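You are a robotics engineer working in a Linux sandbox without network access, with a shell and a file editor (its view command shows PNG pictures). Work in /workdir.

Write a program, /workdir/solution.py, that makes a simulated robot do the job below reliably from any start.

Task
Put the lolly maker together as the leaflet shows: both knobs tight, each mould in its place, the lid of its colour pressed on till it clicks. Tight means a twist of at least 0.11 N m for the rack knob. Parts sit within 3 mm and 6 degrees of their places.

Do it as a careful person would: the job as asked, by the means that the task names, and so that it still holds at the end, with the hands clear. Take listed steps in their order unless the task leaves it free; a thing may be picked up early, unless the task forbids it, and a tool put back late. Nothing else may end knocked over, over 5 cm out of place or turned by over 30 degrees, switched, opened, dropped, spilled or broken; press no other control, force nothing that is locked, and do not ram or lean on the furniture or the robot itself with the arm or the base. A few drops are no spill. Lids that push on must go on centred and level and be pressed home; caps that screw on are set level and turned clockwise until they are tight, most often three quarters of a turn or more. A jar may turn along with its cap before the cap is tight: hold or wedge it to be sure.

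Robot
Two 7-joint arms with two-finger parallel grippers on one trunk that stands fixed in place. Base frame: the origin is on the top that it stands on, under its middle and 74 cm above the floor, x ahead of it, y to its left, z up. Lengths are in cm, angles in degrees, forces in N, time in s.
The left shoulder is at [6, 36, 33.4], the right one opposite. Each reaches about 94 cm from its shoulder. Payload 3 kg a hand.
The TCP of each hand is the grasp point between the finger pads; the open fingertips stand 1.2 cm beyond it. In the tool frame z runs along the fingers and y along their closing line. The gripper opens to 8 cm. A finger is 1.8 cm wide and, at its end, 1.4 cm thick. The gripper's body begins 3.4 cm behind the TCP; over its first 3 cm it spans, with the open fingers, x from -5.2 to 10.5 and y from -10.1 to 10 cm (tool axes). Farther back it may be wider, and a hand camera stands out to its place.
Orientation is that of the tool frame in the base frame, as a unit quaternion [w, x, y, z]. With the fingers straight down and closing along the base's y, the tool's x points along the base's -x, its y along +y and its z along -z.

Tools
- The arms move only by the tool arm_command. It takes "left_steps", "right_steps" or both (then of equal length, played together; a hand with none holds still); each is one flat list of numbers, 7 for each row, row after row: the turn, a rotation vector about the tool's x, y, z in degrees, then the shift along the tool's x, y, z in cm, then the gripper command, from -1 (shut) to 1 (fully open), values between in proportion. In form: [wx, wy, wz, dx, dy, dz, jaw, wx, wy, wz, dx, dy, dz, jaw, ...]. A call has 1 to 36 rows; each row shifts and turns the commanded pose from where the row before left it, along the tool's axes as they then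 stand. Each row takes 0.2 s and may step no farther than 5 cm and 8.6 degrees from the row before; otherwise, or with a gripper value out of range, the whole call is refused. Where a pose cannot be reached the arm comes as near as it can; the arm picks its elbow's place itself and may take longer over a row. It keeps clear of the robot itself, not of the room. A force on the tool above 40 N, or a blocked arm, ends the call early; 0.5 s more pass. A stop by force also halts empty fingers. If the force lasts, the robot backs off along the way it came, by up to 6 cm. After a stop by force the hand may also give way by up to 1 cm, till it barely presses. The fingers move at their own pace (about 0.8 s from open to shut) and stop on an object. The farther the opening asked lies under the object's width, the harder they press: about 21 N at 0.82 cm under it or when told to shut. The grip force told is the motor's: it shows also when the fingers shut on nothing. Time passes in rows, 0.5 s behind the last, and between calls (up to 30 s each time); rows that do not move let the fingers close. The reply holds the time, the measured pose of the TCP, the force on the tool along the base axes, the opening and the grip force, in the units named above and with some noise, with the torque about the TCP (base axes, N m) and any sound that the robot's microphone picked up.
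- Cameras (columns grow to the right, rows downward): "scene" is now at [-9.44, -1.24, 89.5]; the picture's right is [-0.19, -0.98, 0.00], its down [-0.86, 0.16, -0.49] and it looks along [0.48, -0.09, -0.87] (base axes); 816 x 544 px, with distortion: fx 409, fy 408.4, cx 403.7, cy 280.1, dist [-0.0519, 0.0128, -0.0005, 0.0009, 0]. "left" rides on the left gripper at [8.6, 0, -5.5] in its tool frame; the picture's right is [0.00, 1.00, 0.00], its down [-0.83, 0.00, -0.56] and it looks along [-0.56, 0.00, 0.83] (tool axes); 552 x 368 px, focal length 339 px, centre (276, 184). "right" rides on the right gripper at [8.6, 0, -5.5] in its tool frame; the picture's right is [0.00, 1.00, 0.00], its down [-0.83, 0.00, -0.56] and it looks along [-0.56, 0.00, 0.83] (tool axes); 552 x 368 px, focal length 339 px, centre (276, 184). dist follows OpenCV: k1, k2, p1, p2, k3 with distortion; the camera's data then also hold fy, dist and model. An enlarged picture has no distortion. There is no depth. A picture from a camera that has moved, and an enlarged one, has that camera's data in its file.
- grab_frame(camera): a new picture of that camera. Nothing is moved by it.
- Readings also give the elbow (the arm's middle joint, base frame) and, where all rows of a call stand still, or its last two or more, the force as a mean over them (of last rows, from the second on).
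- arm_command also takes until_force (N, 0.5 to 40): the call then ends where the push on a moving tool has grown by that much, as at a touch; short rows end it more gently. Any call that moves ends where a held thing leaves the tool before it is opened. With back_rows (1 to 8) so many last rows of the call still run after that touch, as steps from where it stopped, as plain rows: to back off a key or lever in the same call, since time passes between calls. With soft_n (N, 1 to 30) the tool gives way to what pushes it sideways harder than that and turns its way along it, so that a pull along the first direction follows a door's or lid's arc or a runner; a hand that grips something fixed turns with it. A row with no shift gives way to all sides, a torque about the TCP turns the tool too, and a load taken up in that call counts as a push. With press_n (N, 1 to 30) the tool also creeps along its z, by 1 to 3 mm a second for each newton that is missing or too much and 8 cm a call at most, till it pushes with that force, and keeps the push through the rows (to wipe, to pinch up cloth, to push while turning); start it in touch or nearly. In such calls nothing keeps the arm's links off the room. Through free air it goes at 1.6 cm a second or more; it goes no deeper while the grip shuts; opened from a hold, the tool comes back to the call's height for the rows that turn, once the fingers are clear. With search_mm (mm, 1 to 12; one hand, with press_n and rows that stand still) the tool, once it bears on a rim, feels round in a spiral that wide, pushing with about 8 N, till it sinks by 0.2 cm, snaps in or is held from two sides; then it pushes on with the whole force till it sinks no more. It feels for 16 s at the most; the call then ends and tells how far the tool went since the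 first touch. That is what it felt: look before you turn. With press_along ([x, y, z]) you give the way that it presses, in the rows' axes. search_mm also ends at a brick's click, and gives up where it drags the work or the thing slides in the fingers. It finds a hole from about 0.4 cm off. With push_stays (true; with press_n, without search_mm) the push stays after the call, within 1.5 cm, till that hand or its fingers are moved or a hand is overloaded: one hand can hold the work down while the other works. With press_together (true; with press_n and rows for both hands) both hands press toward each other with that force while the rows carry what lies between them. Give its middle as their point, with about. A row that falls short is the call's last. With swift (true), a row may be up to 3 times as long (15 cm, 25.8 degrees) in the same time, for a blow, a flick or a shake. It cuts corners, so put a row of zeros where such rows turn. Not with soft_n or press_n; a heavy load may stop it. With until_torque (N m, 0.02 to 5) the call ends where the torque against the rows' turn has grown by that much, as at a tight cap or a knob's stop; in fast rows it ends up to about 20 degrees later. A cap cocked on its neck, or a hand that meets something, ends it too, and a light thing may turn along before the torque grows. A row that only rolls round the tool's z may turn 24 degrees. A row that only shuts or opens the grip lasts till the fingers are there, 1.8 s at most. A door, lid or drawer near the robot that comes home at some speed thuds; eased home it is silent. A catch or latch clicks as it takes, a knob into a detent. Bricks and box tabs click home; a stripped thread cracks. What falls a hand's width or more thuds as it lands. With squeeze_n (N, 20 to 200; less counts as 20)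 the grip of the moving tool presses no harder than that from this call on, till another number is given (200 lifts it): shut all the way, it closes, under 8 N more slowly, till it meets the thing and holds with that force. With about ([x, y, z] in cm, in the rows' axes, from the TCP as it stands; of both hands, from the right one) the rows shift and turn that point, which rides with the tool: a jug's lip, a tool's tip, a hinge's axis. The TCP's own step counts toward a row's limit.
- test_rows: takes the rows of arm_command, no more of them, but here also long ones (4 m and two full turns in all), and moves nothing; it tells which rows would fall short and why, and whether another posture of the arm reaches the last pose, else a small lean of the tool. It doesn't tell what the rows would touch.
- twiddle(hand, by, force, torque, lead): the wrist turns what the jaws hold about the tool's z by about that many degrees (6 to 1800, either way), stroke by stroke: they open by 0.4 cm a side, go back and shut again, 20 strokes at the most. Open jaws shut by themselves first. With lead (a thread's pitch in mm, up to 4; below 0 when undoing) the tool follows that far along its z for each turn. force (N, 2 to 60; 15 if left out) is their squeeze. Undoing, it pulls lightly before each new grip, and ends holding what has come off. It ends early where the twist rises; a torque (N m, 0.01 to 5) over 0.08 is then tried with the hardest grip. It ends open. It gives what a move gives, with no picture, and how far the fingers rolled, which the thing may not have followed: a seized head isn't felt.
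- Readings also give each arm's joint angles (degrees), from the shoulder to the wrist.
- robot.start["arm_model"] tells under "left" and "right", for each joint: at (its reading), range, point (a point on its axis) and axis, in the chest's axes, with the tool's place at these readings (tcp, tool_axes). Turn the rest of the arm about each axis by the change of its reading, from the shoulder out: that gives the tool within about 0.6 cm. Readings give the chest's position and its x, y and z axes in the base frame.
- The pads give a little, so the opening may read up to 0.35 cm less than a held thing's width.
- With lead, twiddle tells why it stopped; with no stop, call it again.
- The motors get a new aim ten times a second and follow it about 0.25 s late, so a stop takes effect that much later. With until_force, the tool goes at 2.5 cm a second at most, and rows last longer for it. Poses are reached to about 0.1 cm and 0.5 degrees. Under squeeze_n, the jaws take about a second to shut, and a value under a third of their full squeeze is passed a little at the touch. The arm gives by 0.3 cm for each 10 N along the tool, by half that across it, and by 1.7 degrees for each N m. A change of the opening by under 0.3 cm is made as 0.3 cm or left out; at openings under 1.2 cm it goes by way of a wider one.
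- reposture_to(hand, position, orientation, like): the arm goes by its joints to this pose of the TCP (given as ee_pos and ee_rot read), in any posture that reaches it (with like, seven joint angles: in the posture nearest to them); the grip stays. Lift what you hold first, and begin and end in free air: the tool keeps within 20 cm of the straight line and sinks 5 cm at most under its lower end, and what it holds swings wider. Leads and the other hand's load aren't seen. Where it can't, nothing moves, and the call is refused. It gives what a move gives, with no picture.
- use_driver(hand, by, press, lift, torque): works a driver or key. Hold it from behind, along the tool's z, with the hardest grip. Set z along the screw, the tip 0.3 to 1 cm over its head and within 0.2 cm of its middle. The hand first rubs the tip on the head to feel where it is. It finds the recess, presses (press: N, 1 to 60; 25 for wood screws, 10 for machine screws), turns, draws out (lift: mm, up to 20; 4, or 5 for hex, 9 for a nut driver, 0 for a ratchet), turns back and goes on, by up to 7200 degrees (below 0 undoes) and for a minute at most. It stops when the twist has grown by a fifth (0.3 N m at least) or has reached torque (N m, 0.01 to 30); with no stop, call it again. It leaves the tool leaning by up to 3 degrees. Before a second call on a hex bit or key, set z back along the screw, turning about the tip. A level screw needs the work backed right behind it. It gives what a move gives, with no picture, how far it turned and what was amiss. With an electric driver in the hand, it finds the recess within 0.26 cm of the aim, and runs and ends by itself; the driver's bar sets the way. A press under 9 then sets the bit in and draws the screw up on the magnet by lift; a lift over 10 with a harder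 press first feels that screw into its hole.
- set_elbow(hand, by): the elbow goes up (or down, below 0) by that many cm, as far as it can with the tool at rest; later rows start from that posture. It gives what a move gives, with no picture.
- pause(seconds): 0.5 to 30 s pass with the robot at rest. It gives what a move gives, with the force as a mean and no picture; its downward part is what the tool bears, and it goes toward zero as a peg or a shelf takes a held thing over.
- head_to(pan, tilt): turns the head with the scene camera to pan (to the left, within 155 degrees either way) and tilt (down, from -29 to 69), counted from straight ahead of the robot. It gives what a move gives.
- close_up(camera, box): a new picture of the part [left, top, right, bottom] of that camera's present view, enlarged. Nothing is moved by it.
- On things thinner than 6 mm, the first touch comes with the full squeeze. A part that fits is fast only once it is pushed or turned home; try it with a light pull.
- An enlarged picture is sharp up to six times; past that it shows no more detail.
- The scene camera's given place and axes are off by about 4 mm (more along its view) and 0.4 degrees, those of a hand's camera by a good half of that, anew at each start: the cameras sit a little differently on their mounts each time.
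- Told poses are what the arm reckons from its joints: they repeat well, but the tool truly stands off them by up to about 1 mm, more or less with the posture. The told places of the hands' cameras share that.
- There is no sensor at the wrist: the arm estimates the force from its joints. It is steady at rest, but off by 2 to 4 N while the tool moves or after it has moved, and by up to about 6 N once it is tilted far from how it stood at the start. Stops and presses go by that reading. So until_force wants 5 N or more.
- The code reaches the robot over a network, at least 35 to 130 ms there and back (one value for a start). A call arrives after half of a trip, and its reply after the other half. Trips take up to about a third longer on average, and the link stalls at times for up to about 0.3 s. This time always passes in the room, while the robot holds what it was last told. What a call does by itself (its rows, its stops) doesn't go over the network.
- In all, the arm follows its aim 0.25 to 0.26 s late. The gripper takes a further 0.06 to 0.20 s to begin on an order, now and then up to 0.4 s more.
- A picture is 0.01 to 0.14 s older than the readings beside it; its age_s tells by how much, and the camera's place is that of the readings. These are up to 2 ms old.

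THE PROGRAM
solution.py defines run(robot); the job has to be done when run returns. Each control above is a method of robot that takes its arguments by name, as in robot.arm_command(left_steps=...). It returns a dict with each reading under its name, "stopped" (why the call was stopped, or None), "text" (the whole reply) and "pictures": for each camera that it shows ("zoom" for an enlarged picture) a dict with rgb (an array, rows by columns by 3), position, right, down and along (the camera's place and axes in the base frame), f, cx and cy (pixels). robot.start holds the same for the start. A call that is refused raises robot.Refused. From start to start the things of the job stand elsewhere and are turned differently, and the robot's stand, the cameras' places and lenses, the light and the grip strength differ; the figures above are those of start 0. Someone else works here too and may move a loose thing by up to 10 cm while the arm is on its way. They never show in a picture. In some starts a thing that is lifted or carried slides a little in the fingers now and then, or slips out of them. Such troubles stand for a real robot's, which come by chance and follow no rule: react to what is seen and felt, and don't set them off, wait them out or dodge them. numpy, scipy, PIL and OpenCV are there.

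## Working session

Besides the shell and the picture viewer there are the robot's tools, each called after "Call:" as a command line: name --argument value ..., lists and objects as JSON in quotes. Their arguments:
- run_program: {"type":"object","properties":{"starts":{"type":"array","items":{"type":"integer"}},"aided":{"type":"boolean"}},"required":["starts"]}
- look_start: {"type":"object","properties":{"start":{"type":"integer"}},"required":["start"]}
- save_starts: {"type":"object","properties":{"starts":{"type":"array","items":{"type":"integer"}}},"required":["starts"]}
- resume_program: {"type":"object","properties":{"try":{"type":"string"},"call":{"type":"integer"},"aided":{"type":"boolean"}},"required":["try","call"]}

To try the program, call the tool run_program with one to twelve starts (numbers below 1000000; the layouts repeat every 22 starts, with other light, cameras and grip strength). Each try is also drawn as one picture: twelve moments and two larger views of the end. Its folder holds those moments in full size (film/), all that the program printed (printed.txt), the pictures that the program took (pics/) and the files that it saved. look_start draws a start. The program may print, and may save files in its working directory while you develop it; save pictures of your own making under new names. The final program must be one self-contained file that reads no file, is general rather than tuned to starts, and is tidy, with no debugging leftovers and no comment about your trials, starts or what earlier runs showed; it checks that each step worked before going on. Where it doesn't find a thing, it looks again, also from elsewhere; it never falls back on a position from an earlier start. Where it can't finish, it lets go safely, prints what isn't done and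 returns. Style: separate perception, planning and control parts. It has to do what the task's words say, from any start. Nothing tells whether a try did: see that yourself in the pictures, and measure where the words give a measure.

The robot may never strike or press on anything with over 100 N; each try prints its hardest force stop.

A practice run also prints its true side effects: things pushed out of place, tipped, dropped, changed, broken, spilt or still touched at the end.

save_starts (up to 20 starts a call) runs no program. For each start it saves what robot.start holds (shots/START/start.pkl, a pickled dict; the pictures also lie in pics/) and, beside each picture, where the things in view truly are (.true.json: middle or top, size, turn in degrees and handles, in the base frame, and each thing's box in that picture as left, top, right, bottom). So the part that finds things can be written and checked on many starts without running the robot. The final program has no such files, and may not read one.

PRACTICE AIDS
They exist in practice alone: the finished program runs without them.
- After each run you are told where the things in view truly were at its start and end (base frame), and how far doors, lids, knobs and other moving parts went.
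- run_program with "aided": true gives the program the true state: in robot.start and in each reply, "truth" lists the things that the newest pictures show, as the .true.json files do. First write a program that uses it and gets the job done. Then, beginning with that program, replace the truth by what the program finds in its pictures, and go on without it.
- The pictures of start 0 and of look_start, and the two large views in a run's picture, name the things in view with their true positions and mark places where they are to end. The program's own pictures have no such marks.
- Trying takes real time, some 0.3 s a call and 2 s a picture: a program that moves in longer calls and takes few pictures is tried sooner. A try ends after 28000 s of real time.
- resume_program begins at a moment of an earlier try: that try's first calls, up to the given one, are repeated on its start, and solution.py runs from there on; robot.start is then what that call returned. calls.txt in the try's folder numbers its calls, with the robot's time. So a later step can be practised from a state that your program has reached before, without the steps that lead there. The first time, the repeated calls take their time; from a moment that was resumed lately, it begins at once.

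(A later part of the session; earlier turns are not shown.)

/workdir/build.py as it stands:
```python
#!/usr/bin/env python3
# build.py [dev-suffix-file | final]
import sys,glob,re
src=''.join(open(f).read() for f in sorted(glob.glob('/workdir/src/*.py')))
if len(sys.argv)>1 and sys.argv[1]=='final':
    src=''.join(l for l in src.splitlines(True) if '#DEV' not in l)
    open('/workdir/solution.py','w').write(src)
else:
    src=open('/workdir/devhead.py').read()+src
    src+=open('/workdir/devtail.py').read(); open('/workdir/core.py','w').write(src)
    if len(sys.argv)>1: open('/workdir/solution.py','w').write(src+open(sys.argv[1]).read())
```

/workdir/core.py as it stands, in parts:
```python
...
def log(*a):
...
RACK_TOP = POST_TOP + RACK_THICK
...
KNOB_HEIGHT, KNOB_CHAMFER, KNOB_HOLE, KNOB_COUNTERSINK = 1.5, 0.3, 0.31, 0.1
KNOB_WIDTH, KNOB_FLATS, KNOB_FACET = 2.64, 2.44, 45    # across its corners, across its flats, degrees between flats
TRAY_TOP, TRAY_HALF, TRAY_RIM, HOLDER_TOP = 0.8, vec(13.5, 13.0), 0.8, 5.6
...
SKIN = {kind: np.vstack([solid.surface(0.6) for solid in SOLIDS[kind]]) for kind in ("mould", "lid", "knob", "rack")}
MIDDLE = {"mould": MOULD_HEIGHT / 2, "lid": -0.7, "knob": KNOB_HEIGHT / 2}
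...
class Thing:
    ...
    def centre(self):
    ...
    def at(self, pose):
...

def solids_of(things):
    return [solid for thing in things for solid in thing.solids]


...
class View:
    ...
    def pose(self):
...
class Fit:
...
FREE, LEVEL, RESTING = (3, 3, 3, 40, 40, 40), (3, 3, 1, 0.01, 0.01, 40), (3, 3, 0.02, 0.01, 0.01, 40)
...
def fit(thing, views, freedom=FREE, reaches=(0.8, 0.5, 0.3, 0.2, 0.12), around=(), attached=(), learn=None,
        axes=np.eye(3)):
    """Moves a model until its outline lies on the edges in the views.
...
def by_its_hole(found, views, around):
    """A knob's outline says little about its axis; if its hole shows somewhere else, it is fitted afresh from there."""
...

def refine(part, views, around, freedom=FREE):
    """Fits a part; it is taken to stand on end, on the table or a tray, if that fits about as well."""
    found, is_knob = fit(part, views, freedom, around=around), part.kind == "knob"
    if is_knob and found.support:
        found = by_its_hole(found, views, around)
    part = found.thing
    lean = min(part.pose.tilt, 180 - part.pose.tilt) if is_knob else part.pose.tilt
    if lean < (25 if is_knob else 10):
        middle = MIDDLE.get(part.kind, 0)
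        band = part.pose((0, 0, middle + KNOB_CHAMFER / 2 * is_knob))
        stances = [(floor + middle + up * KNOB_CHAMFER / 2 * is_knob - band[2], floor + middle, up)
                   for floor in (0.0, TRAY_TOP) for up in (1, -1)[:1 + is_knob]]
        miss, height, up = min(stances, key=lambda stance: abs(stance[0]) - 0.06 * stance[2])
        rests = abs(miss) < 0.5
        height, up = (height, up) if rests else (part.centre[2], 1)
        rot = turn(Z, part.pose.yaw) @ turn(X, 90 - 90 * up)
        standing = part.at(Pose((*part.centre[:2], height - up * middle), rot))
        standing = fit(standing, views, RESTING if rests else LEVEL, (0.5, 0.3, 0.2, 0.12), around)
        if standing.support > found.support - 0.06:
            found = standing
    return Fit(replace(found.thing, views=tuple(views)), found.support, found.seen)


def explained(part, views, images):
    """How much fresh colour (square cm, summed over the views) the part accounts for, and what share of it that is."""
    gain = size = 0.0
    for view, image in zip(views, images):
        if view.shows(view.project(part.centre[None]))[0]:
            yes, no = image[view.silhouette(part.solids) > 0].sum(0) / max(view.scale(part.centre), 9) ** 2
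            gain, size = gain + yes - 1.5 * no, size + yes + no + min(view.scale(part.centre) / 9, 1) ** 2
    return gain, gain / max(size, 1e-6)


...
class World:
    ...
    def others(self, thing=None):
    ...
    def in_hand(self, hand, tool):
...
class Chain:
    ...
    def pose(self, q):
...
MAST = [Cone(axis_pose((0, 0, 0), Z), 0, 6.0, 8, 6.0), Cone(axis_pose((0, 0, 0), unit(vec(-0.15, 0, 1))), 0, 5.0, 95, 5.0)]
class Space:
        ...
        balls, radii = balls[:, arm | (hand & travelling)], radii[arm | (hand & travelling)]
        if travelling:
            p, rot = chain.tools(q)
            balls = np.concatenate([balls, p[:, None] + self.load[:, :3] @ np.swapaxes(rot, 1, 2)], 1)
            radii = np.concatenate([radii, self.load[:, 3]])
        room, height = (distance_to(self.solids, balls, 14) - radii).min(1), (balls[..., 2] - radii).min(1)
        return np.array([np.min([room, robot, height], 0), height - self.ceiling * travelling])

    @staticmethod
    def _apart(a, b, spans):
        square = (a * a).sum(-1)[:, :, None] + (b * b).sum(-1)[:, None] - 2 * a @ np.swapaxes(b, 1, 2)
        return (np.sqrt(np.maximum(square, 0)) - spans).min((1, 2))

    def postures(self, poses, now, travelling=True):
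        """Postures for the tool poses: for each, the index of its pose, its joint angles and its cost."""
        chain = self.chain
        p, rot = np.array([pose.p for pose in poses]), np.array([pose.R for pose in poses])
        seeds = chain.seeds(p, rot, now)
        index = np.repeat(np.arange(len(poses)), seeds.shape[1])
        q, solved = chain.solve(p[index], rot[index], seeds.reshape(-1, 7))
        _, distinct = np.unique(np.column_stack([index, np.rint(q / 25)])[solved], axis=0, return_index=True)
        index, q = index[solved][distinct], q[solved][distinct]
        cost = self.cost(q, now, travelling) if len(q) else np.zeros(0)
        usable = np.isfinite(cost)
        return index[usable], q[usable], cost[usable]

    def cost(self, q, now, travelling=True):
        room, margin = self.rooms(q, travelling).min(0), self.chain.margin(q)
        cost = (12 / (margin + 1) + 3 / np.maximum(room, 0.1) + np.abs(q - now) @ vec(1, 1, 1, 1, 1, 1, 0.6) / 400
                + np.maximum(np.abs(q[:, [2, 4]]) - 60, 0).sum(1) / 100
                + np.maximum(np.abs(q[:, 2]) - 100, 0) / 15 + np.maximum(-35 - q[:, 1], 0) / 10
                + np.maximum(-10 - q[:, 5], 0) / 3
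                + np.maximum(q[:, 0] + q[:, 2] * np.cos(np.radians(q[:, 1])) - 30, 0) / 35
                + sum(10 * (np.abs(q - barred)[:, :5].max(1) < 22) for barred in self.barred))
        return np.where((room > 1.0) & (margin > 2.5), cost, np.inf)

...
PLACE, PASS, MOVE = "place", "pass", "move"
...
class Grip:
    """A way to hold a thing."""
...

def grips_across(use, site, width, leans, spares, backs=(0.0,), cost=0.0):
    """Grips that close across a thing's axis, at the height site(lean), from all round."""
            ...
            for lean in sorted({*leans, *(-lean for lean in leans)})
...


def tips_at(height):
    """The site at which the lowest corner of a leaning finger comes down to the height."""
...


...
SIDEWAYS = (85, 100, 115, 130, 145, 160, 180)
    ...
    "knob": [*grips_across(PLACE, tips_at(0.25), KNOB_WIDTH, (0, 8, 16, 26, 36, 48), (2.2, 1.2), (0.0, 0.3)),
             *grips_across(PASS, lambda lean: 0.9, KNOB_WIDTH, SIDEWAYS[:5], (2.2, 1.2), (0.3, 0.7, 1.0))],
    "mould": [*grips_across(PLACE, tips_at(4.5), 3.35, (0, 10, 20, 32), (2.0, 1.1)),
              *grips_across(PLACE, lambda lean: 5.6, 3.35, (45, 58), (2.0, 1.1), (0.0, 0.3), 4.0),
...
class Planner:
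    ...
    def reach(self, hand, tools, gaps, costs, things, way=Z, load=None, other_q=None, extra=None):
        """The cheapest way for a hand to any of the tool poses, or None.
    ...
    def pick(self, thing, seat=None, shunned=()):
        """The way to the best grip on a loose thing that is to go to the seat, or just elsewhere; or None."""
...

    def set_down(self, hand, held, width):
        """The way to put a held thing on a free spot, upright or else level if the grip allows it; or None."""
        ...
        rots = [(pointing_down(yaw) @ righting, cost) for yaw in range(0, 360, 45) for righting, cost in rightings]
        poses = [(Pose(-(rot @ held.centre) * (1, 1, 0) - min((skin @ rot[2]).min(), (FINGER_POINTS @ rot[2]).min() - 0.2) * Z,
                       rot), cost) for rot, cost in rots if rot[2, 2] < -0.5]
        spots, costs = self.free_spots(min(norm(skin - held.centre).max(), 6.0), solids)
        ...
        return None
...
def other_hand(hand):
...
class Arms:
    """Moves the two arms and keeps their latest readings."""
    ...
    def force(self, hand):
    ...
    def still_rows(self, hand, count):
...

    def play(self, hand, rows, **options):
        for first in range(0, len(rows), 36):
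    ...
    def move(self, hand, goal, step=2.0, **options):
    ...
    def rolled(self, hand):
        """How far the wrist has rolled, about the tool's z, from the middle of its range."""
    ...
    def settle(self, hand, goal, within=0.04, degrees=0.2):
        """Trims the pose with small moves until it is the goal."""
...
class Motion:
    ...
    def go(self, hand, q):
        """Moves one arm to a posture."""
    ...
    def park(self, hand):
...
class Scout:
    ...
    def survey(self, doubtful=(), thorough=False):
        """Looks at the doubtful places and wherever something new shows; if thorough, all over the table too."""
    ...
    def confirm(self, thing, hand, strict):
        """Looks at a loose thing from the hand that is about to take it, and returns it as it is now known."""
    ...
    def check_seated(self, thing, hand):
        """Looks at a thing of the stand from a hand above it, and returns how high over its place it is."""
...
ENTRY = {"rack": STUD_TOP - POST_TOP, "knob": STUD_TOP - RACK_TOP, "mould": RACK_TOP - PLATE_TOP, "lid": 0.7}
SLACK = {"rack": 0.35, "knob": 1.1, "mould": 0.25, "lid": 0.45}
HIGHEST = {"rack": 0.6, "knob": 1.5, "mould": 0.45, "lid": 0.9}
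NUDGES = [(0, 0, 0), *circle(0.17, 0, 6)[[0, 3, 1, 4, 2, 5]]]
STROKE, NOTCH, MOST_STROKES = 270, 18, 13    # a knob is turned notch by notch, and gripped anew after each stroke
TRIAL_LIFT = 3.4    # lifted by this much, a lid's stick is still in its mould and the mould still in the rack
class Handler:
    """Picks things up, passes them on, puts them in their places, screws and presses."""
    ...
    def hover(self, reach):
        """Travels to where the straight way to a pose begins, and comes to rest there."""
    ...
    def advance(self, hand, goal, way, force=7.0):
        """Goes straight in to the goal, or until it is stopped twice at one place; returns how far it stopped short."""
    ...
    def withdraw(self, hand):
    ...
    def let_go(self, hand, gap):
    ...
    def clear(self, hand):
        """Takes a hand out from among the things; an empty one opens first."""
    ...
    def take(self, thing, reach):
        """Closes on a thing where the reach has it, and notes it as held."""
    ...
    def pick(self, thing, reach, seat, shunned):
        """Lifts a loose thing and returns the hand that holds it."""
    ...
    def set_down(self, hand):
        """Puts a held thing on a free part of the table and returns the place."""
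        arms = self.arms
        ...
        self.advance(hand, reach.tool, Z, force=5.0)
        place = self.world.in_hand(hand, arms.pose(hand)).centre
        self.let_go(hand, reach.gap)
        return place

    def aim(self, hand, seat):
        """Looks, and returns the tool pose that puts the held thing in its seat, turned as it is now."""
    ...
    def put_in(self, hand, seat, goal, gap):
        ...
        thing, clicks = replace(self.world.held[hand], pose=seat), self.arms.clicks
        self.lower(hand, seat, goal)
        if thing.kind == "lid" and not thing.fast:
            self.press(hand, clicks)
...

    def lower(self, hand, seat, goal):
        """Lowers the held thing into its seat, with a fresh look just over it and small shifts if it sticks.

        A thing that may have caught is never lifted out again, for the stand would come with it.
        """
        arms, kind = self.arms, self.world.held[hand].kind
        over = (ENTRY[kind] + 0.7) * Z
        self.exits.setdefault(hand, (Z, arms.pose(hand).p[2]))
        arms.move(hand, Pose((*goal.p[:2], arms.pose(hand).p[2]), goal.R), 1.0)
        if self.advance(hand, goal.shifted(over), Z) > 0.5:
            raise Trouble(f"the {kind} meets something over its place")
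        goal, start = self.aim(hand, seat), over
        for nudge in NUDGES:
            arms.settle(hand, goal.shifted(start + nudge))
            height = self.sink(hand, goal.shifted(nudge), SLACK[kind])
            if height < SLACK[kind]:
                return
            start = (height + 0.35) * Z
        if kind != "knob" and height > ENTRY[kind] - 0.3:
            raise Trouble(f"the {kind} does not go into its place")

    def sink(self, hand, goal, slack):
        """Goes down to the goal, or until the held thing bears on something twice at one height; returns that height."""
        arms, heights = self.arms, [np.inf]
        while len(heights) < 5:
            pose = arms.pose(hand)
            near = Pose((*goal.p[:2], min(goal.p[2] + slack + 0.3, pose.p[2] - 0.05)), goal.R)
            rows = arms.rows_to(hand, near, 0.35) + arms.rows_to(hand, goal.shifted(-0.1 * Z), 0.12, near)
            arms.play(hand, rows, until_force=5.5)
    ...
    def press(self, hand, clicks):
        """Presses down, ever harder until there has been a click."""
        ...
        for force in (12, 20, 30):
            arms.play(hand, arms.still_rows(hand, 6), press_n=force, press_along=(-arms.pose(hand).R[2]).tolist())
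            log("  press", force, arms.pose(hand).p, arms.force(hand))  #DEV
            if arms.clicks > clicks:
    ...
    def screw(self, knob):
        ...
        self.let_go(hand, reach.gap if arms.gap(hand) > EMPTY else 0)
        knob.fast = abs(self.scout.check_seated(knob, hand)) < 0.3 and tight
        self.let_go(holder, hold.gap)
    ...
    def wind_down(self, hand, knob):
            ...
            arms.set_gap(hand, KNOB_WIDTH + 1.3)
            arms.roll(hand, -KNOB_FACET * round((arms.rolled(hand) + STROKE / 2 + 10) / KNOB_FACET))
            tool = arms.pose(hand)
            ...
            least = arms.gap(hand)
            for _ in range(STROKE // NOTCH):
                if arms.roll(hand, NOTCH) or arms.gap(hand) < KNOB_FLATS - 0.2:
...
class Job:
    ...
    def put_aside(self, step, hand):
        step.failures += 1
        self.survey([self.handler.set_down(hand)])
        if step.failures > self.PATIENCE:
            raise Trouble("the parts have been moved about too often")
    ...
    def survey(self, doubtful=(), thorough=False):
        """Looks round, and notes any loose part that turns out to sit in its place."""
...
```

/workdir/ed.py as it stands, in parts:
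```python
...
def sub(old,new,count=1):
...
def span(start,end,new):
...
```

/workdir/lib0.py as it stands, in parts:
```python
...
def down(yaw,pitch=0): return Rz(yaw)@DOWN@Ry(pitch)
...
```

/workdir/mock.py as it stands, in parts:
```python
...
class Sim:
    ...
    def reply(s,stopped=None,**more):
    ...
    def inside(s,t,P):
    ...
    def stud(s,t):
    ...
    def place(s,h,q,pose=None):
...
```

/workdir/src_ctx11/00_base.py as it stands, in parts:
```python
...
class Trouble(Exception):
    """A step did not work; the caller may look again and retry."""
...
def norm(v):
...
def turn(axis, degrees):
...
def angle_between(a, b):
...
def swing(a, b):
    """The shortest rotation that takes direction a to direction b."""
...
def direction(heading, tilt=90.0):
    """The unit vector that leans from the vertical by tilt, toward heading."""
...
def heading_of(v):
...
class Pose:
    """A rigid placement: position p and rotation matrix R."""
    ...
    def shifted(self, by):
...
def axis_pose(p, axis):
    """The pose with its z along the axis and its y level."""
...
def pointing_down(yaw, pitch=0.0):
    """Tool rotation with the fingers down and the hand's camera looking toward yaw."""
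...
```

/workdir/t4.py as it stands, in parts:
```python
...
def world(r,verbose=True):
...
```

```bash
cd /workdir && cat mock.py | cut -c1-260
```

```text
"""Kinematic stand-in for the robot with a ray-cast picture, to shake out logic errors (dev only)."""
from core import *
import core,pickle,json,os
class Refused(Exception): pass
RGB={'red':(.6,.08,.07),'yellow':(.7,.58,.08),'green':(.1,.45,.18),'blue':(.1,.22,.6),'wood':(.5,.37,.24),'white':(.8,.8,.8),'grey':(.45,.45,.47)}
def hit(s,o,d):
    o=s.pose.local(o); d=d@s.pose.R+1e-12
    if isinstance(s,Box):
        a,b=(-s.half-o)/d,(s.half-o)/d; lo=np.minimum(a,b); t=lo.max(-1); ok=t<np.maximum(a,b).min(-1)
        return np.where(ok&(t>.5),t,np.inf),np.abs(s.pose.R[2][lo.argmax(-1)])
    z0,r0,z1,r1=s.ends; k=(r1-r0)/(z1-z0); ro=r0+k*(o[2]-z0); rd=k*d[...,2]
    A=d[...,0]**2+d[...,1]**2-rd**2; B=o[0]*d[...,0]+o[1]*d[...,1]-ro*rd; C=o[0]**2+o[1]**2-ro**2
    D=B*B-A*C; t=(-B-np.sqrt(np.maximum(D,0)))/A; z=o[2]+t*d[...,2]
    t=np.where((D>0)&(z>z0)&(z<z1)&(t>.5),t,np.inf); sh=np.full(t.shape,.4)
    for zz,r in ((z0,r0),(z1,r1)):
        u=(zz-o[2])/d[...,2]; m=(norm(o[:2]+u[...,None]*d[...,:2])<r)&(u<t)&(u>.5); t=np.where(m,u,t); sh=np.where(m,1.,sh)
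    return t,sh
def points_of(t):
    P=[]
    for s in SOLIDS[t.kind]:
        if isinstance(s,Box): P.append(s.surface(.3))
        else:
            z0,r0,z1,r1=s.ends; P+=[s.pose(circle(np.interp(z,(z0,z1),(r0,r1)),z,24)) for z in np.linspace(z0,z1,int((z1-z0)/.3)+2)]
    P=np.vstack(P)
    if t.kind=='rack': P=P[np.all([norm(P[:,:2]-h)>BORE for h in SEATS],0)&np.all([norm(P[:,:2]-h)>.5 for h in STUDS],0)]
    return P
class Sim:
    Refused=Refused
    def __init__(s,n,things,seed=0,slips=0.):
        s.start=pickle.load(open(f'shots/{n}/start.pkl','rb')); s.things=things; s.t=0.; s.rng=np.random.default_rng(seed); s.slips=slips
        A=Arms(s); s.ch=A.chains; s.q={h:A.joints(h) for h in HANDS}; s.gap={h:8. for h in HANDS}; s.held={}; s.spin={}; s.warned=set(); s.heard=None; s.clicked=set(); s.calls=0
        s.P={t.kind:points_of(t) for t in things if t.kind in('mould','lid','knob','rack')}; s.stand=[t for t in things if t.kind=='stand'][0]; s.tool={h:s.ch[h].pose(s.q[h]) for h in HANDS}
        s.start.update(s.reply())
    def warn(s,*a):
        if a[:3] not in s.warned: s.warned.add(a[:3]); log('SIM',*a)
    def reply(s,stopped=None,**more):
        r={'t':s.t,'stopped':stopped,'text':''}; s.calls+=1
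        for h in HANDS:
            p=s.tool[h]; x,y,z,w=Rotation.from_matrix(p.R).as_quat()
            r.update({h+'_ee_pos':p.p.tolist(),h+'_ee_rot':[w,x,y,z],h+'_joint angles':s.q[h].tolist(),h+'_finger_gap':s.gap[h],h+'_contact_force':[0,0,0],h+'_torque':[0,0,0],h+'_grip_force':21.*(h in s.held)})
        if s.heard: r['heard'],s.heard=s.heard,None
        return {**r,**more}
    def render(s,eye,f,c,size):
        u,v=np.meshgrid(np.arange(size[0])+.5,np.arange(size[1])+.5); d=np.stack([(u-c[0])/f,(v-c[1])/f,0*u+1],-1)@eye.R.T
        T=np.where(d[...,2]<0,-eye.p[2]/np.minimum(d[...,2],-1e-9),1e5); p=(eye.p+T[...,None]*d)@turn(Z,45)
        im=np.where(((p[...,0]<95)&(p[...,0]>-25)&(p[...,1]>-54)&(p[...,1]<40))[...,None],TABLE_TINT*.42,vec(.25,.22,.3))
        hands=[(b.moved(s.tool[h]),None) for h in HANDS for b in finger_boxes(s.gap[h])+HAND_BODY[:2]]
        for so,t in [(so,t) for t in s.things for so in t.solids[:2 if t.kind=='leaflet' else 9]]+hands:
            q=eye.local(so.corners())
            if q[:,2].max()<1: continue
            uv=c+f*q[:,:2]/np.maximum(q[:,2:],.3); lo=np.clip(uv.min(0)-2,0,size).astype(int); hi=np.clip(uv.max(0)+2,0,size).astype(int)
            if (hi<=lo).any(): continue
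            w=np.s_[lo[1]:hi[1],lo[0]:hi[0]]; tt,sh=hit(so,eye.p,d[w]); m=tt<T[w]
            if not m.any(): continue
            col=np.tile(vec(*RGB[t.colour]) if t else vec(.1,.1,.1),(m.sum(),1))
            if t:
                L=t.pose.local(eye.p+tt[m][:,None]*d[w][m]); dl=d[w][m]@t.pose.R
                if t.kind=='tray': col[(np.abs(L[:,:2])<TRAY_HALF-TRAY_RIM).all(1)]=RGB['grey']
                if t.kind=='stand': col[(L[:,1]<-5.79)&(abs(L[:,0])<5)]=RGB['blue']
                if t.kind=='leaflet':
                    F=LEAFLET_FACE.local(L); col[:]=.75
                    for (x,y),k in zip(SEATS,s.plan): col[(norm(F[:,:2]-(13+x*.6,4.5+y*.6))<1)&(abs(F[:,2])<.05)]=RGB[k]
                thru=np.zeros(len(L),bool)
                if t.kind=='stand': thru=norm(np.maximum(abs(L[:,:2])-(10.7,4),0))>1.81
                if t.kind=='rack':
                    E=L+dl*((np.where(dl[:,2]<0,0,RACK_THICK)-L[:,2])/dl[:,2])[:,None]
                    thru=np.any([(norm(L[:,:2]-h)<BORE)&(norm(E[:,:2]-h)<BORE) for h in SEATS],0)
                m[m]=~thru; col=col[~thru]
            T[w][m]=tt[m]; im[w][m]=col*(.75+.25*sh[m])[:,None]
        im=cv2.GaussianBlur(im,(0,0),.7)+s.rng.normal(0,.004,im.shape)
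        return {'rgb':np.clip(im*255,0,255).astype(np.uint8),'position':eye.p,'right':eye.R[:,0],'down':eye.R[:,1],'along':eye.R[:,2],'f':f,'cx':c[0],'cy':c[1]}
    plan='red yellow green green red yellow'.split()
    def lens(s,n):
        L=s.start['pictures'][n]; return (s.tool[n]@CAMERA_IN_TOOL if n in HANDS else told_pose(L)),L['f'],vec(L['cx'],L['cy']),L['rgb'].shape[1::-1]
    def grab_frame(s,camera): return {'pictures':{camera:s.render(*s.lens(camera))}}
    def close_up(s,camera,box):
        e,f,c,size=s.lens(camera); k=size[0]/(box[2]-box[0]); return {'pictures':{'zoom':s.render(e,f*k,(c-box[:2])*k,size)}}
    def inside(s,t,P):
        d=distance_to(t.solids,P); L=t.pose.local(P)
        if t.kind=='rack': d=np.max([d,*(BORE+.1-norm(L[:,:2]-h) for h in SEATS)],0)
        if t.kind=='mould': d=np.where(L[:,2]>.2,np.maximum(d,1.75-norm(L[:,:2])-.1*(L[:,2]<6)),d)
        if t.kind=='holders': d=np.max([d,*(1.75-norm(L[:,:2]-(x,y)) for x in(-7.5,0,7.5) for y in(0,7.5))],0)
        return d.min()
    def touch(s,h):
        """deepest overlap of the hand or its load with anything"""
        tool=s.tool[h]; own=s.held.get(h,(None,))[0]; out=[(9,None,None)]
        H=tool(np.vstack([b.surface(.7) for b in finger_boxes(s.gap[h])+HAND_BODY])); out.append((H[:,2].min(),'hand','table'))
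        fixed=own is not None and s.is_fixed(own); P=own.pose(s.P[own.kind]) if own and not fixed else None
        if P is not None: out.append((P[:,2].min(),own,'table'))
        for t in s.things:
            if t is own or norm(t.centre-tool.p)>45: continue
            out.append((s.inside(t,H),'hand',t))
            if P is not None:
                d=s.inside(t,P)
                if t.kind=='stand' and own.kind=='knob': d=max(d,0) if s.stud(own) is None else own.pose.p[2]-5.35
                out.append((d,own,t))
        o=other_hand(h); out.append((distance_to([b.moved(s.tool[o]) for b in finger_boxes(s.gap[o])+HAND_BODY],H).min(),'hand','other hand'))
        return min(out,key=lambda e:e[0])
    def stud(s,t):
        L=s.stand.pose.local(t.centre); return next((k for k in STUDS if norm(L[:2]-k)<.25),None)
    def is_fixed(s,t): return t in s.spin or t in s.clicked or (t.kind=='rack' and any(k.kind=='knob' for k in s.spin))
    def place(s,h,q,pose=None):
        before=s.tool[h]; s.q[h]=q; s.tool[h]=pose or s.ch[h].pose(q)
        if h in s.held:
            t,rel=s.held[h]
            if t in s.spin: s.screw(t,rotvec(before.R.T@s.tool[h].R)[2])
            elif not s.is_fixed(t):
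                t.pose=s.tool[h]@rel
                if t.centre[2]>9 and s.rng.random()<s.slips: log('SIM slip',t); del s.held[h]; s.gap[h]=0.; s.fall(t); return 'the held thing left the tool'
    def screw(s,t,by):
        over=s.spin[t]+by-2000; s.spin[t]=min(s.spin[t]+by,2000); t.pose.p[2]=5.35-.55*s.spin[t]/2000
        for h in s.held:
            if s.held[h][0] is t: s.gap[h]=s.octagon(h,t)
    def octagon(s,h,t): return round(2.64*np.cos(np.radians(22.5-abs((s.tool[h].yaw+s.spin[t]+22.5)%45-22.5))),2)
    def fall(s,t):
        L=s.stand.pose.inverse()@t.pose
        if t.kind=='knob' and s.stud(t) and L.p[2]<7: s.spin[t]=0; t.pose=s.stand.pose@Pose((*s.stud(t),5.35)); return
        for k,z,at in [('mould',PLATE_TOP,h) for h in SEATS]+[('lid',7.4,h) for h in SEATS]+[('rack',POST_TOP,(0,0))]:
            if t.kind==k and norm(L.p[:2]-at)<.35 and L.p[2]<z+2.5 and L.tilt<8: t.pose=s.stand.pose@flat_pose(*at,z,np.round(L.yaw/180)*180 if k=='rack' else L.yaw); return
        P=t.pose(s.P[t.kind]); others=[o for o in s.things if o is not t]
        if min(P[:,2].min(),*(s.inside(o,P) for o in others))<.5 and (t.pose.tilt<10 or t.kind=='lid'): return
        log('SIM falls',t,t.centre)
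        for k in range(300):
            ax=direction(s.rng.uniform(0,360),{'mould':86,'lid':115}.get(t.kind,0)); t.pose=axis_pose(t.centre+s.rng.normal(0,.5,3),ax); t.pose.p[2]-=t.pose(s.P[t.kind])[:,2].min()
            for z in (0,.8):
                t.pose.p[2]+=z
                if min(s.inside(o,t.pose(s.P[t.kind])) for o in others)>-.02 and norm(s.stand.pose.local(t.centre)/(1.6,1,9))>11: return
    def jaw(s,h,j):
        g=(j+1)*4; tool=s.tool[h]
        if h in s.held:
            if g>s.gap[h]+.2:
                t=s.held.pop(h)[0]; s.gap[h]=g
                if not s.is_fixed(t) and not any(t is e[0] for e in s.held.values()): s.fall(t)
            return
        for t in s.things:
            if t.kind in s.P and g<s.gap[h]:
                L=tool.local(t.pose(s.P[t.kind])); L=L[(abs(L[:,0])<.9)&(L[:,2]>-.6)&(L[:,2]<1.2)&(abs(L[:,1])<s.gap[h]/2)]
                if len(L) and np.ptp(L[:,1])>g:
                    off=(L[:,1].max()+L[:,1].min())/2
                    if abs(off)>.3: s.warn('off-centre grip',t,s.calls,off)
                    if not s.is_fixed(t): t.pose=t.pose.shifted(-off*tool.R[:,1])
                    s.gap[h]=s.octagon(h,t) if t in s.spin else np.ptp(L[:,1]); s.held[h]=(t,tool.inverse()@t.pose); return
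        s.gap[h]=g
    def rows(s,h,steps,swift=False):
        R=np.reshape(steps,(-1,7))
        if len(R)>36 or (norm(R[:,3:6])>5).any() or ((norm(R[:,:3])>8.6)&((norm(R[:,:2])>1e-6)|(abs(R[:,2])>24)|(norm(R[:,3:6])>0.3))).any() or (abs(R[:,6])>1).any(): raise Refused('bad rows')
        return R
    def arm_command(s,left_steps=None,right_steps=None,until_force=None,until_torque=None,press_n=None,**o):
        for h,steps in (('left',left_steps),('right',right_steps)):
            if steps is None: continue
            own=s.held.get(h,(None,))[0]
            if press_n and press_n>15 and own and own.kind=='lid' and own.pose.p[2]<7.7 and own not in s.clicked: s.clicked.add(own); s.heard='snap'
            for r in s.rows(h,steps):
                s.t+=.2; n=int(norm(r[3:6])/(.1 if until_force else 1.))+1; p0=s.tool[h]; d0=s.touch(h)[0] if np.any(r[:6]) else 0
                for k in range(1,n+1) if np.any(r[:6]) else ():
                    g=p0@Pose(r[3:6]*k/n,turn(r[:3],k/n)); q,ok=s.ch[h].solve(g.p[None],g.R[None],s.q[h][None],14,.03)
                    if not ok[0]: s.warn('falls short',h,s.calls); return s.reply('the arm fell short')
                    why=s.place(h,q[0],g)
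                    if why: return s.reply(why)
                    d,a,b=s.touch(h); own=s.held.get(h,(None,))[0]
                    if until_torque and s.spin.get(own,0)>=2000: return s.reply('the twist at the wrist rose to the torque asked for')
                    if until_force and d<-.02 and d<d0-.01:
                        if own and own.kind=='lid' and getattr(b,'kind',0)=='mould' and norm(b.pose.local(own.pose.p)[:2])<.3: s.clicked.add(own); s.heard='snap'
                        log('   SIMTOUCH',d,a,b); return s.reply('the force on the tool rose')
                    if d<-.15: s.warn('collision',a,b,d,s.tool[h].p)
                s.jaw(h,r[6])
        s.t+=.5
        return s.reply()
    def test_rows(s,**k): return {'text':''}
    def pause(s,seconds): s.t+=seconds; return s.reply()
    def reposture_to(s,hand,position,orientation,like):
        q0=s.q[hand]; n=int(np.abs(like-q0).max()/4)+1; s.t+=1+n*.12
        for q in np.linspace(q0,like,n+1)[1:]:
            why=s.place(hand,q)
            if why: return s.reply(why)
            d,a,b=s.touch(hand)
            if d<-.1: s.warn('collision in transit',a,b,d,s.tool[hand].p)
        return s.reply()
    def twiddle(s,hand,by,force=15,torque=None,lead=0):
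        s.jaw(hand,-1); t=s.held.get(hand,(None,))[0]; s.t+=by/15; why=None
        if t in s.spin:
            s.screw(t,by); why='the twist at the wrist rose to the torque asked for' if s.spin[t]>=2000 else None
        s.jaw(hand,(s.gap[hand]+.8)/4-1); return s.reply(why,**{'fingers rolled':by})
def layout(n):
    if os.path.exists(f'lay/{n}.pkl'): return [Thing(k,c,Pose(p,R)) for k,c,p,R in pickle.load(open(f'lay/{n}.pkl','rb'))]
```

```bash
cd /workdir && cat > _e.py <<'E'
from ed import *
# things
sub('''def solids_of(things):''','''def turned_over(knob):
    """The knob the other way up, with its ribbed band where it was."""
    return knob.at(knob.pose @ Pose((0, 0, KNOB_HEIGHT + KNOB_CHAMFER), turn(X, 180)))


def solids_of(things):''')
# perception
span('def refine(part, views','def explained(','''def refine(part, views, around, freedom=FREE):
    """Fits a part; it is taken to stand on end, on the table or a tray, if that fits about as well.

    Which way round a knob is shows only from the side; otherwise it is upright unless known not to be.
    """
    found, is_knob = fit(part, views, freedom, around=around), part.kind == "knob"
    up = -1 if is_knob and part.pose.tilt > 170 else 1
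    if is_knob and found.support:
        found = by_its_hole(found, views, around)
        rise = up * found.thing.pose.axis[2]
        if rise < 0.6:
            other = fit(turned_over(found.thing), views, freedom, around=around)
            found = other if rise < -0.6 or other.support > found.support else found
    part = found.thing
    if angle_between(part.pose.axis, up * Z) < (25 if is_knob else 10):
        middle = MIDDLE.get(part.kind, 0)
        height = middle + TRAY_TOP * (part.centre[2] > middle + TRAY_TOP / 2)
        rests = abs(height - part.centre[2]) < 0.5
        rot = turn(Z, part.pose.yaw) @ turn(X, 90 - 90 * up)
        standing = part.at(Pose((*part.centre[:2], (height if rests else part.centre[2]) - up * middle), rot))
        standing = fit(standing, views, RESTING if rests else LEVEL, (0.5, 0.3, 0.2, 0.12), around)
        if standing.support > found.support - 0.06:
            found = standing
    return Fit(replace(found.thing, views=tuple(views)), found.support, found.seen)


''')
# grips
sub('''             *grips_across(PASS, lambda lean: 0.9, KNOB_WIDTH, SIDEWAYS[:5], (2.2, 1.2), (0.3, 0.7, 1.0))],''',
'''             *(replace(grip, cost=grip.cost + abs(grip.lean) / 7)    # a leaning hand turns a knob up as it sets it down
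               for grip in grips_across(MOVE, lambda lean: 0.9, KNOB_WIDTH, (45, 60, 75, 90, 135, 150, 180), (2.2, 1.2), (0.4, 0.8, 1.2)))],''')
span('    def set_down(self, hand, held, width):','        poses = [(Pose(-(rot @ held.centre)','''    @staticmethod
    def stances(held):
        """The tool's turns, with their costs, that put a held thing down upright or else level, if the grip allows it."""
        axis = held.pose.axis
        if held.kind == "knob":    # it drops onto the nearest of its faces and its side
            rots = [pointing_down(0, pitch) for pitch in range(-50, 51, 5)]
            tilts = [angle_between(rot @ axis, Z) for rot in rots]
            rots = [(rot, abs((tilt + 45) % 90 - 45) / 5 + 10 * round(tilt / 90)) for rot, tilt in zip(rots, tilts)
                    if tilt < 42 or abs((tilt + 45) % 90 - 45) < 22]
        else:
            rots = [(pointing_down(0) @ righting, cost) for righting, cost in (
                (swing(axis, -Z), 7 * (held.kind == "lid")), (np.eye(3), 4),
                (swing(axis, axis * (1, 1, 0)), 1 if held.kind == "mould" else 9))]
        return [(turn(Z, yaw) @ rot, cost) for yaw in range(0, 360, 45) for rot, cost in rots if rot[2, 2] < -0.5]

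    def set_down(self, hand, held, width):
        """The way to put a held thing on a free spot, or None."""
        things, skin = self.world.others(), held.pose(SKIN[held.kind])
        solids = solids_of(thing for thing in things if thing.kind != "tray") + MAST + self.world.backdrop
''')
sub('''                       rot), cost) for rot, cost in rots if rot[2, 2] < -0.5]''','''                       rot), cost) for rot, cost in self.stances(held)]''')
# handler
sub('''SLACK = {"rack": 0.35, "knob": 1.1,''','''SLACK = {"rack": 0.35, "knob": 0.85,''')
sub('''STROKE, NOTCH, MOST_STROKES = 270, 18, 13    # a knob is turned notch by notch, and gripped anew after each stroke''',
'''SWING, NOTCH, MOST_STROKES = 140, 18, 13    # the wrist swings so far either way to turn a knob, notch by notch''')
sub('''        """Puts a held thing on a free part of the table and returns the place."""''','''        """Puts a held thing on a free part of the table and returns it as it was let go."""''')
sub('''        place = self.world.in_hand(hand, arms.pose(hand)).centre
        self.let_go(hand, reach.gap)
        return place''','''        thing = self.world.in_hand(hand, arms.pose(hand))
        self.let_go(hand, reach.gap)
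        return thing''')
sub('''        self.survey([self.handler.set_down(hand)])
''','''        thing = self.handler.set_down(hand)
        if thing.kind == "knob" and thing.pose.tilt > 170:    # looking round would not show which way up it is
            self.world.loose.append(thing)
        else:
            self.survey([thing.centre])
''')
sub('''        self.lower(hand, seat, goal)
        if thing.kind == "lid" and not thing.fast:''','''        height = self.lower(hand, seat, goal)
        if thing.kind == "knob" and height < 0.05 and self.world.in_hand(hand, self.arms.pose(hand)).pose.p[2] < RACK_TOP + 0.25:
            self.world.held[hand], self.grips[hand] = turned_over(self.world.held[hand]), replace(self.grips[hand], use=MOVE)
            raise Trouble("the knob does not meet the thread, so it is upside down")
        if thing.kind == "lid" and not thing.fast:''')
span('    def lower(self, hand, seat, goal):','    def sink(self','''    def lower(self, hand, seat, goal):
        """Lowers the held thing into its seat, with a fresh look just over it and small shifts if it sticks.

        Returns how high it stays. A thing that may have caught is never lifted out again, for the
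        stand would come with it.
        """
        arms, kind = self.arms, self.world.held[hand].kind
        over = (ENTRY[kind] + 0.7) * Z
        self.exits.setdefault(hand, (Z, arms.pose(hand).p[2]))
        arms.move(hand, Pose((*goal.p[:2], arms.pose(hand).p[2]), goal.R), 1.0)
        if self.advance(hand, goal.shifted(over), Z) > 0.5:
            raise Trouble(f"the {kind} meets something over its place")
        goal, start = self.aim(hand, seat), over
        for nudge in NUDGES[:3 if kind == "knob" else None]:
            arms.settle(hand, goal.shifted(start + nudge))
            height = self.sink(hand, goal.shifted(nudge), SLACK[kind])
            if kind == "knob" and height > SLACK[kind]:
                arms.press(hand, 8, search_mm=3)
                height = arms.pose(hand).p[2] - goal.p[2]
                log("  searched", arms.pose(hand).p - goal.p, "force", arms.force(hand), arms.reply["text"][:0])  #DEV
            if height < SLACK[kind]:
                break
            start = (height + 0.35) * Z
        if kind != "knob" and height > max(ENTRY[kind] - 0.3, SLACK[kind]):
            raise Trouble(f"the {kind} does not go into its place")
        return height

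''')
sub('min(goal.p[2] + slack + 0.3, pose.p[2] - 0.05)','min(goal.p[2] + slack + 0.55, pose.p[2] - 0.05)')
sub('''            arms.play(hand, arms.still_rows(hand, 6), press_n=force, press_along=(-arms.pose(hand).R[2]).tolist())
''','''            arms.press(hand, force)
''')
sub('''    def play(self, hand, rows, **options):''','''    def press(self, hand, force, **options):
        """Presses straight down."""
        return self.play(hand, self.still_rows(hand, 6), press_n=force, press_along=(-self.pose(hand).R[2]).tolist(), **options)

    def play(self, hand, rows, **options):''')
sub('''-KNOB_FACET * round((arms.rolled(hand) + STROKE / 2 + 10) / KNOB_FACET))''','''-KNOB_FACET * ((arms.rolled(hand) + SWING) // KNOB_FACET))''')
sub('''for _ in range(STROKE // NOTCH):''','''for _ in np.arange(arms.rolled(hand), SWING, NOTCH):''')
sub('''abs(self.scout.check_seated(knob, hand)) < 0.3 and tight''','''abs(self.scout.check_seated(knob, hand)) < 0.35 and tight''')
E
python _e.py && ./build.py d0.py && grep -n "def pointing_down" -A4 src/00_base.py && python - <<'E'
import re
s=open('/workdir/mock.py').read()
s=s.replace("""                thru=np.zeros(len(L),bool)
""","""                if t.kind=='knob': col[norm(L[:,:2]+(L[:,2:]<.01)*dl[:,:2]*.1/np.maximum(abs(dl[:,2:]),.1))<.31]*=.3
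                thru=np.zeros(len(L),bool)
""")
s=s.replace("else own.pose.p[2]-5.35","else own.pose.p[2]-5.35 if own.pose.tilt<20 else 9")
s=s.replace("if t.kind=='knob' and s.stud(t) and L.p[2]<7:","if t.kind=='knob' and s.stud(t) and L.p[2]<7 and L.tilt<20:")
s=s.replace("""        if min(P[:,2].min(),*(s.inside(o,P) for o in others))<.5 and (t.pose.tilt<10 or t.kind=='lid'): return
""","""        if min(P[:,2].min(),*(s.inside(o,P) for o in others))<.5 and (t.pose.tilt<10 or t.kind=='lid'): return
        if t.kind=='knob' and P[:,2].min()<1.6:
            ax=direction(heading_of(t.pose.axis),0 if t.pose.tilt<55 else 90 if t.pose.tilt<122 else 180); log('SIM knob settles',t.pose.tilt,P[:,2].min(),ax)
            t.pose=axis_pose(t.centre-.75*ax,ax); t.pose.p[2]-=t.pose(s.P[t.kind])[:,2].min()
            if min(s.inside(o,t.pose(s.P[t.kind])) for o in others)<-.02: t.pose.p[2]+=.8
            return
""")
open('/workdir/mock.py','w').write(s)
E
cat m1.py; cat d7.py | head -30
```

```text
113:def pointing_down(yaw, pitch=0.0):
114-    """Tool rotation with the fingers down and the hand's camera looking toward yaw."""
115-    return turn(Z, yaw) @ np.diag([-1.0, 1.0, -1.0]) @ turn(Y, pitch)
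116-
117-
import sys,os,core,mock,time,traceback
from core import *
exec(open(sys.argv[1]).read(),core.__dict__)
for n in map(int,sys.argv[2:]):
    S=mock.Sim(n%22,mock.layout(n%22),n,float(os.environ.get('SLIP',0))); d=f'/workdir/mk/{n}'; os.system(f'rm -rf {d}; mkdir -p {d}'); os.chdir(d); core._N[0]=0; t0=time.time()
    S.moves=int(os.environ.get('MOVES',0))
    try: core.run(S)
    except Exception: print(traceback.format_exc()[-900:])
    print(n,'sim',round(S.t),'real',round(time.time()-t0),'clicked',len(S.clicked),'knobs',list(S.spin.values()),flush=True); os.system('grep "SIM " log.txt | cut -c1-150 | head'); os.chdir('/workdir')
def _state(arms,hand,holder,mid):
    return ("z-tq",round(arms.reply[hand+"_torque"][2],3),"F",arms.force(hand),"Fh",arms.force(holder),"off",arms.pose(hand).p-mid,"gap",arms.gap(hand),"j7",arms.joints(hand)[6],"tilt",180-arms.pose(hand).tilt)
def _roll(arms,hand,deg,step,**o):
    n=int(np.ceil(abs(deg)/step)); a=arms.pose(hand).yaw; j=arms.joints(hand)[6]
    s=arms.play(hand,[[0,0,deg/n,0,0,0,arms.jaw[hand]]]*n+arms.still_rows(hand,0),**o)
    d=(a-arms.pose(hand).yaw); dj=(arms.joints(hand)[6]-j)*_SG[0]
    return s,dj+(d-dj+180)%360-180
_SG=[1]
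def _screw(self,knob):
    world,arms=self.world,self.arms
    at=knob.pose((0,0,1.75)); far=vec(-knob.pose.p[0],0,POST_TOP+.1)
    hold=self.planner.to_hold(far,at); holder,hand=hold.hand,other_hand(hold.hand)
    self.motion.park(hand); self.grasp_stand(hold,far,2.6,"stand")
    reach=self.planner.to_knob(hand,at,arms.joints(holder)); log("screw",hand,reach.q,hold.q)
    self.grasp_stand(reach,at,2.62,"knob")
    mid=arms.pose(hand).p; ch=arms.chains[hand]; sg=_SG[0]=np.sign(ch.axes[6]@ch.tool.axis); log("sign",sg)
    lo,hi=ch.low[6]+22,ch.high[6]-22
    def rewind(way):
        arms.set_gap(hand,3.8)
        end=(lo if sg*way>0 else hi)
        _roll(arms,hand,(end-arms.joints(hand)[6])*sg,23.9)
        p=arms.pose(hand); arms.settle(hand,Pose(mid,swing(p.axis,-Z)@p.R),.08,.6)
        arms.set_gap(hand,0); log("  gripped",*_state(arms,hand,holder,mid))
    def wind(total,step,tq):
        done=0
        while abs(done)<abs(total)-10:
            rewind(np.sign(total))
            s,d=_roll(arms,hand,np.sign(total)*min(abs(total-done),hi-lo),step,**({"until_torque":tq} if tq else {})); done+=d
            log("  stroke",d,done,*_state(arms,hand,holder,mid))
            if s: break
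```

```bash
cd /workdir && cat > _e.py <<'E'
from ed import *
span('''             *(replace(grip, cost=grip.cost + abs(grip.lean) / 7)''','''    "mould": [*grips_across(PLACE''','''             # A knob that has fallen over is turned up by a hand that leans one way to take it and the other to set it down.
             *grips_across(MOVE, lambda lean: 0.9, KNOB_WIDTH, (45, 60, 75, 90), (2.2, 1.2), (0.3, 0.6, 0.9), per_degree=0.15),
             *grips_across(MOVE, lambda lean: KNOB_HEIGHT - tips_at(0.25)(180 - lean), KNOB_WIDTH, (135, 150, 180), (2.2, 1.2),
                           (0.0, 0.3), per_degree=0.15)],
''')
span('def grips_across(','def tips_at(','''def grips_across(use, site, width, leans, spares, backs=(0.0,), cost=0.0, per_degree=0.0):
    """Grips that close across a thing's axis, at the height site(lean), from all round."""
    return [Grip(use, Pose((0, 0, site(lean)), pointing_down(roll, lean)) @ Pose((0, 0, -back)), width, width + spare,
                 cost + abs(lean) / 14 * (use == PLACE) + (abs(lean) - leans[0]) * per_degree + spares[0] - spare + 2.5 * back, lean)
            for lean in sorted({*leans, *(-lean for lean in leans)})
            for roll in range(0, 360, 15) for spare in spares for back in backs]


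''')
E
python _e.py && cat > d10.py <<'E'
_steps0=leaflet_steps
def leaflet_steps(plan): return _steps0(plan)[:3]
def _screw(self,knob): knob.fast=True
Handler.screw=_screw
_aim0=Handler.aim; _rng=np.random.default_rng(int(__import__('time').time()*1000)%100000)
def _aim(self,hand,seat):
    g=_aim0(self,hand,seat)
    if self.world.held[hand].kind!='knob' or self.arms.pose(hand).p[2]-g.p[2]>2.6: return g
    off=_rng.uniform(.08,.25)*direction(_rng.uniform(0,360)); log("OFFSET",off)
    return g.shifted(off)
Handler.aim=_aim
_press0=Arms.press
def _press(self,hand,force,**o):
    t=self.reply['t']; s=_press0(self,hand,force,**o); log("PRESS",self.reply['t']-t,self.reply['text'][:260].split('t:')[0].replace('\n',' ')); return s
Arms.press=_press
def _tip(job,k):
    w,H=job.world,job.handler
    for n in range(2):
        f=turned_over(k); w.loose[w.loose.index(k)]=f
        r=job.planner.pick(f); log("SABOTAGE",f.centre,f.pose.tilt,r and (r.hand,r.grip.lean,r.cost))
        w.loose[w.loose.index(f)]=k
        job.motion.park(other_hand(r.hand)); H.hover(r)
        if n==0:
            k2=job.scout.confirm(k,r.hand,False); same=angle_between(k.pose.axis,k2.pose.axis)<5 and norm(k.centre-k2.centre)<.25; k=k2
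            if same: break
    H.take(f,r); w.loose.remove(k); H.withdraw(r.hand); t=H.set_down(r.hand); job.survey([t.centre])
    return min((o for o in w.loose if o.kind=='knob'),key=lambda o:norm(o.centre-t.centre))
_fetch0=Job.fetch; _done=[]
def _fetch(self,step):
    if step.kind=='knob' and not _done:
        _done.append(1)
        ks=lambda:[o for o in self.world.loose if o.kind=='knob' and o.pose.tilt<30]
        _tip(self,_tip(self,min(ks(),key=lambda o:norm(o.centre))))
        _tip(self,max(ks(),key=lambda o:norm(o.centre-self.world.stand.centre)))
        log("SABOTAGE DONE")
    _fetch0(self,step)
Job.fetch=_fetch
_run0=run
def run(robot): _done.clear(); _run0(robot)
E
./build.py d10.py && (timeout 560 python m1.py d10.py 0 > /tmp/a.txt 2>&1 & timeout 560 python m1.py d10.py 19 > /tmp/b.txt 2>&1; wait; cat /tmp/a.txt /tmp/b.txt; grep -h "SABO\|pick\|TROUBLE\|set down\|sunk\|seated\|joint" mk/0/log.txt | cut -c1-110)
```

```text
Trouble with the right knob: the knob does not sit at the right height.
The lolly maker is put together.
0 sim 528 real 145 clicked 0 knobs [0, 0]
[241] SIM knob settles 80.0 0.11 [0.71, 0.71, 0.0]
[296] SIM knob settles 139.96 0.15 [0.0, -0.0, -1.0]
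[463] SIM falls knob [54.82, 7.03, 5.67]
The lolly maker is put together.
19 sim 570 real 148 clicked 0 knobs [0, 0]
[253] SIM knob settles 90.06 0.38 [-0.01, 1.0, 0.0]
[324] SIM knob settles 139.83 0.16 [0.0, 0.0, -1.0]
[393] SIM knob settles 100.0 0.04 [-0.71, -0.71, 0.0]
[490] SIM knob settles 40.09 0.15 [0.0, 0.0, 1.0]
[190] pick rack [22.3, -17.31, 1.78] tilt 0.0 left place 0 2.68 4.2 cost 4.54 [43.38, 22.58, 25.77, 122.46, -1
[192]      joint [22.29, -17.3, 1.79] tilt 0.0 sup 0.99
[212]   sunk [0.0, -0.0, -0.04] force [0.0, 0.0, 0.0]
[215]   seated rack [0.01, 0.0, -0.01] tilt 0.08 sup 1.0 0.75
[215] SABOTAGE [78.01, 12.09, 1.85] 180.0 ('left', -135, np.float64(18.727136374589975))
[220]      joint [78.0, 12.09, 1.56] tilt 0.0 sup 1.0
[227] set down left [44.79, 19.98, 1.7]
[267] SABOTAGE [44.15, 19.32, 1.31] 89.97 ('right', -75, np.float64(22.98290932729506))
[277]      joint [43.93, 19.12, 1.32] tilt 89.89 sup 1.0
[285] set down right [47.16, 22.24, 1.7]
[338] SABOTAGE [80.32, 17.79, 1.85] 180.0 ('left', -150, np.float64(20.70816369463169))
[345]      joint [80.31, 17.8, 1.56] tilt 0.0 sup 1.0
[352] set down left [38.1, 13.29, 1.74]
[403] SABOTAGE DONE
[403] pick knob [38.11, 13.29, 0.75] tilt 0.0 right place 0 2.64 4.84 cost 3.89 [20.13, 28.36, 37.64, 118.09, 
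[414]      joint [38.1, 13.29, 0.75] tilt 0.0 sup 1.0
[433]   sunk [0.0, 0.0, 0.53] force [0.0, 0.0, 0.0]
[436]   seated knob [0.01, -0.01, 0.58] tilt 0.21 sup 1.0 0.68
[436] pick knob [46.97, 22.41, 0.46] tilt 0.88 left place 0 2.64 4.84 cost 4.56 [17.9, 1.98, 0.54, 150.48, -1.
[444]      joint [46.92, 22.42, 0.73] tilt 0.0 sup 1.0
[463]   sunk [0.0, 0.0, 0.13] force [0.0, 0.0, 0.0]
[466]   seated knob [0.0, 0.01, -1.14] tilt 0.1 sup 0.44 0.46
[466] TROUBLE the knob does not sit at the right height 
[490] pick knob [40.81, 11.2, 0.75] tilt 0.0 left place 0 2.64 4.84 cost 3.74 [9.89, 1.65, 25.33, 151.31, -1.5
[492]      joint [40.8, 11.21, 0.75] tilt 0.0 sup 1.0
[510]   sunk [0.0, 0.0, 0.53] force [0.0, 0.0, 0.0]
[513]   seated knob [-0.0, 0.0, 0.56] tilt 0.06 sup 0.99 0.68
```

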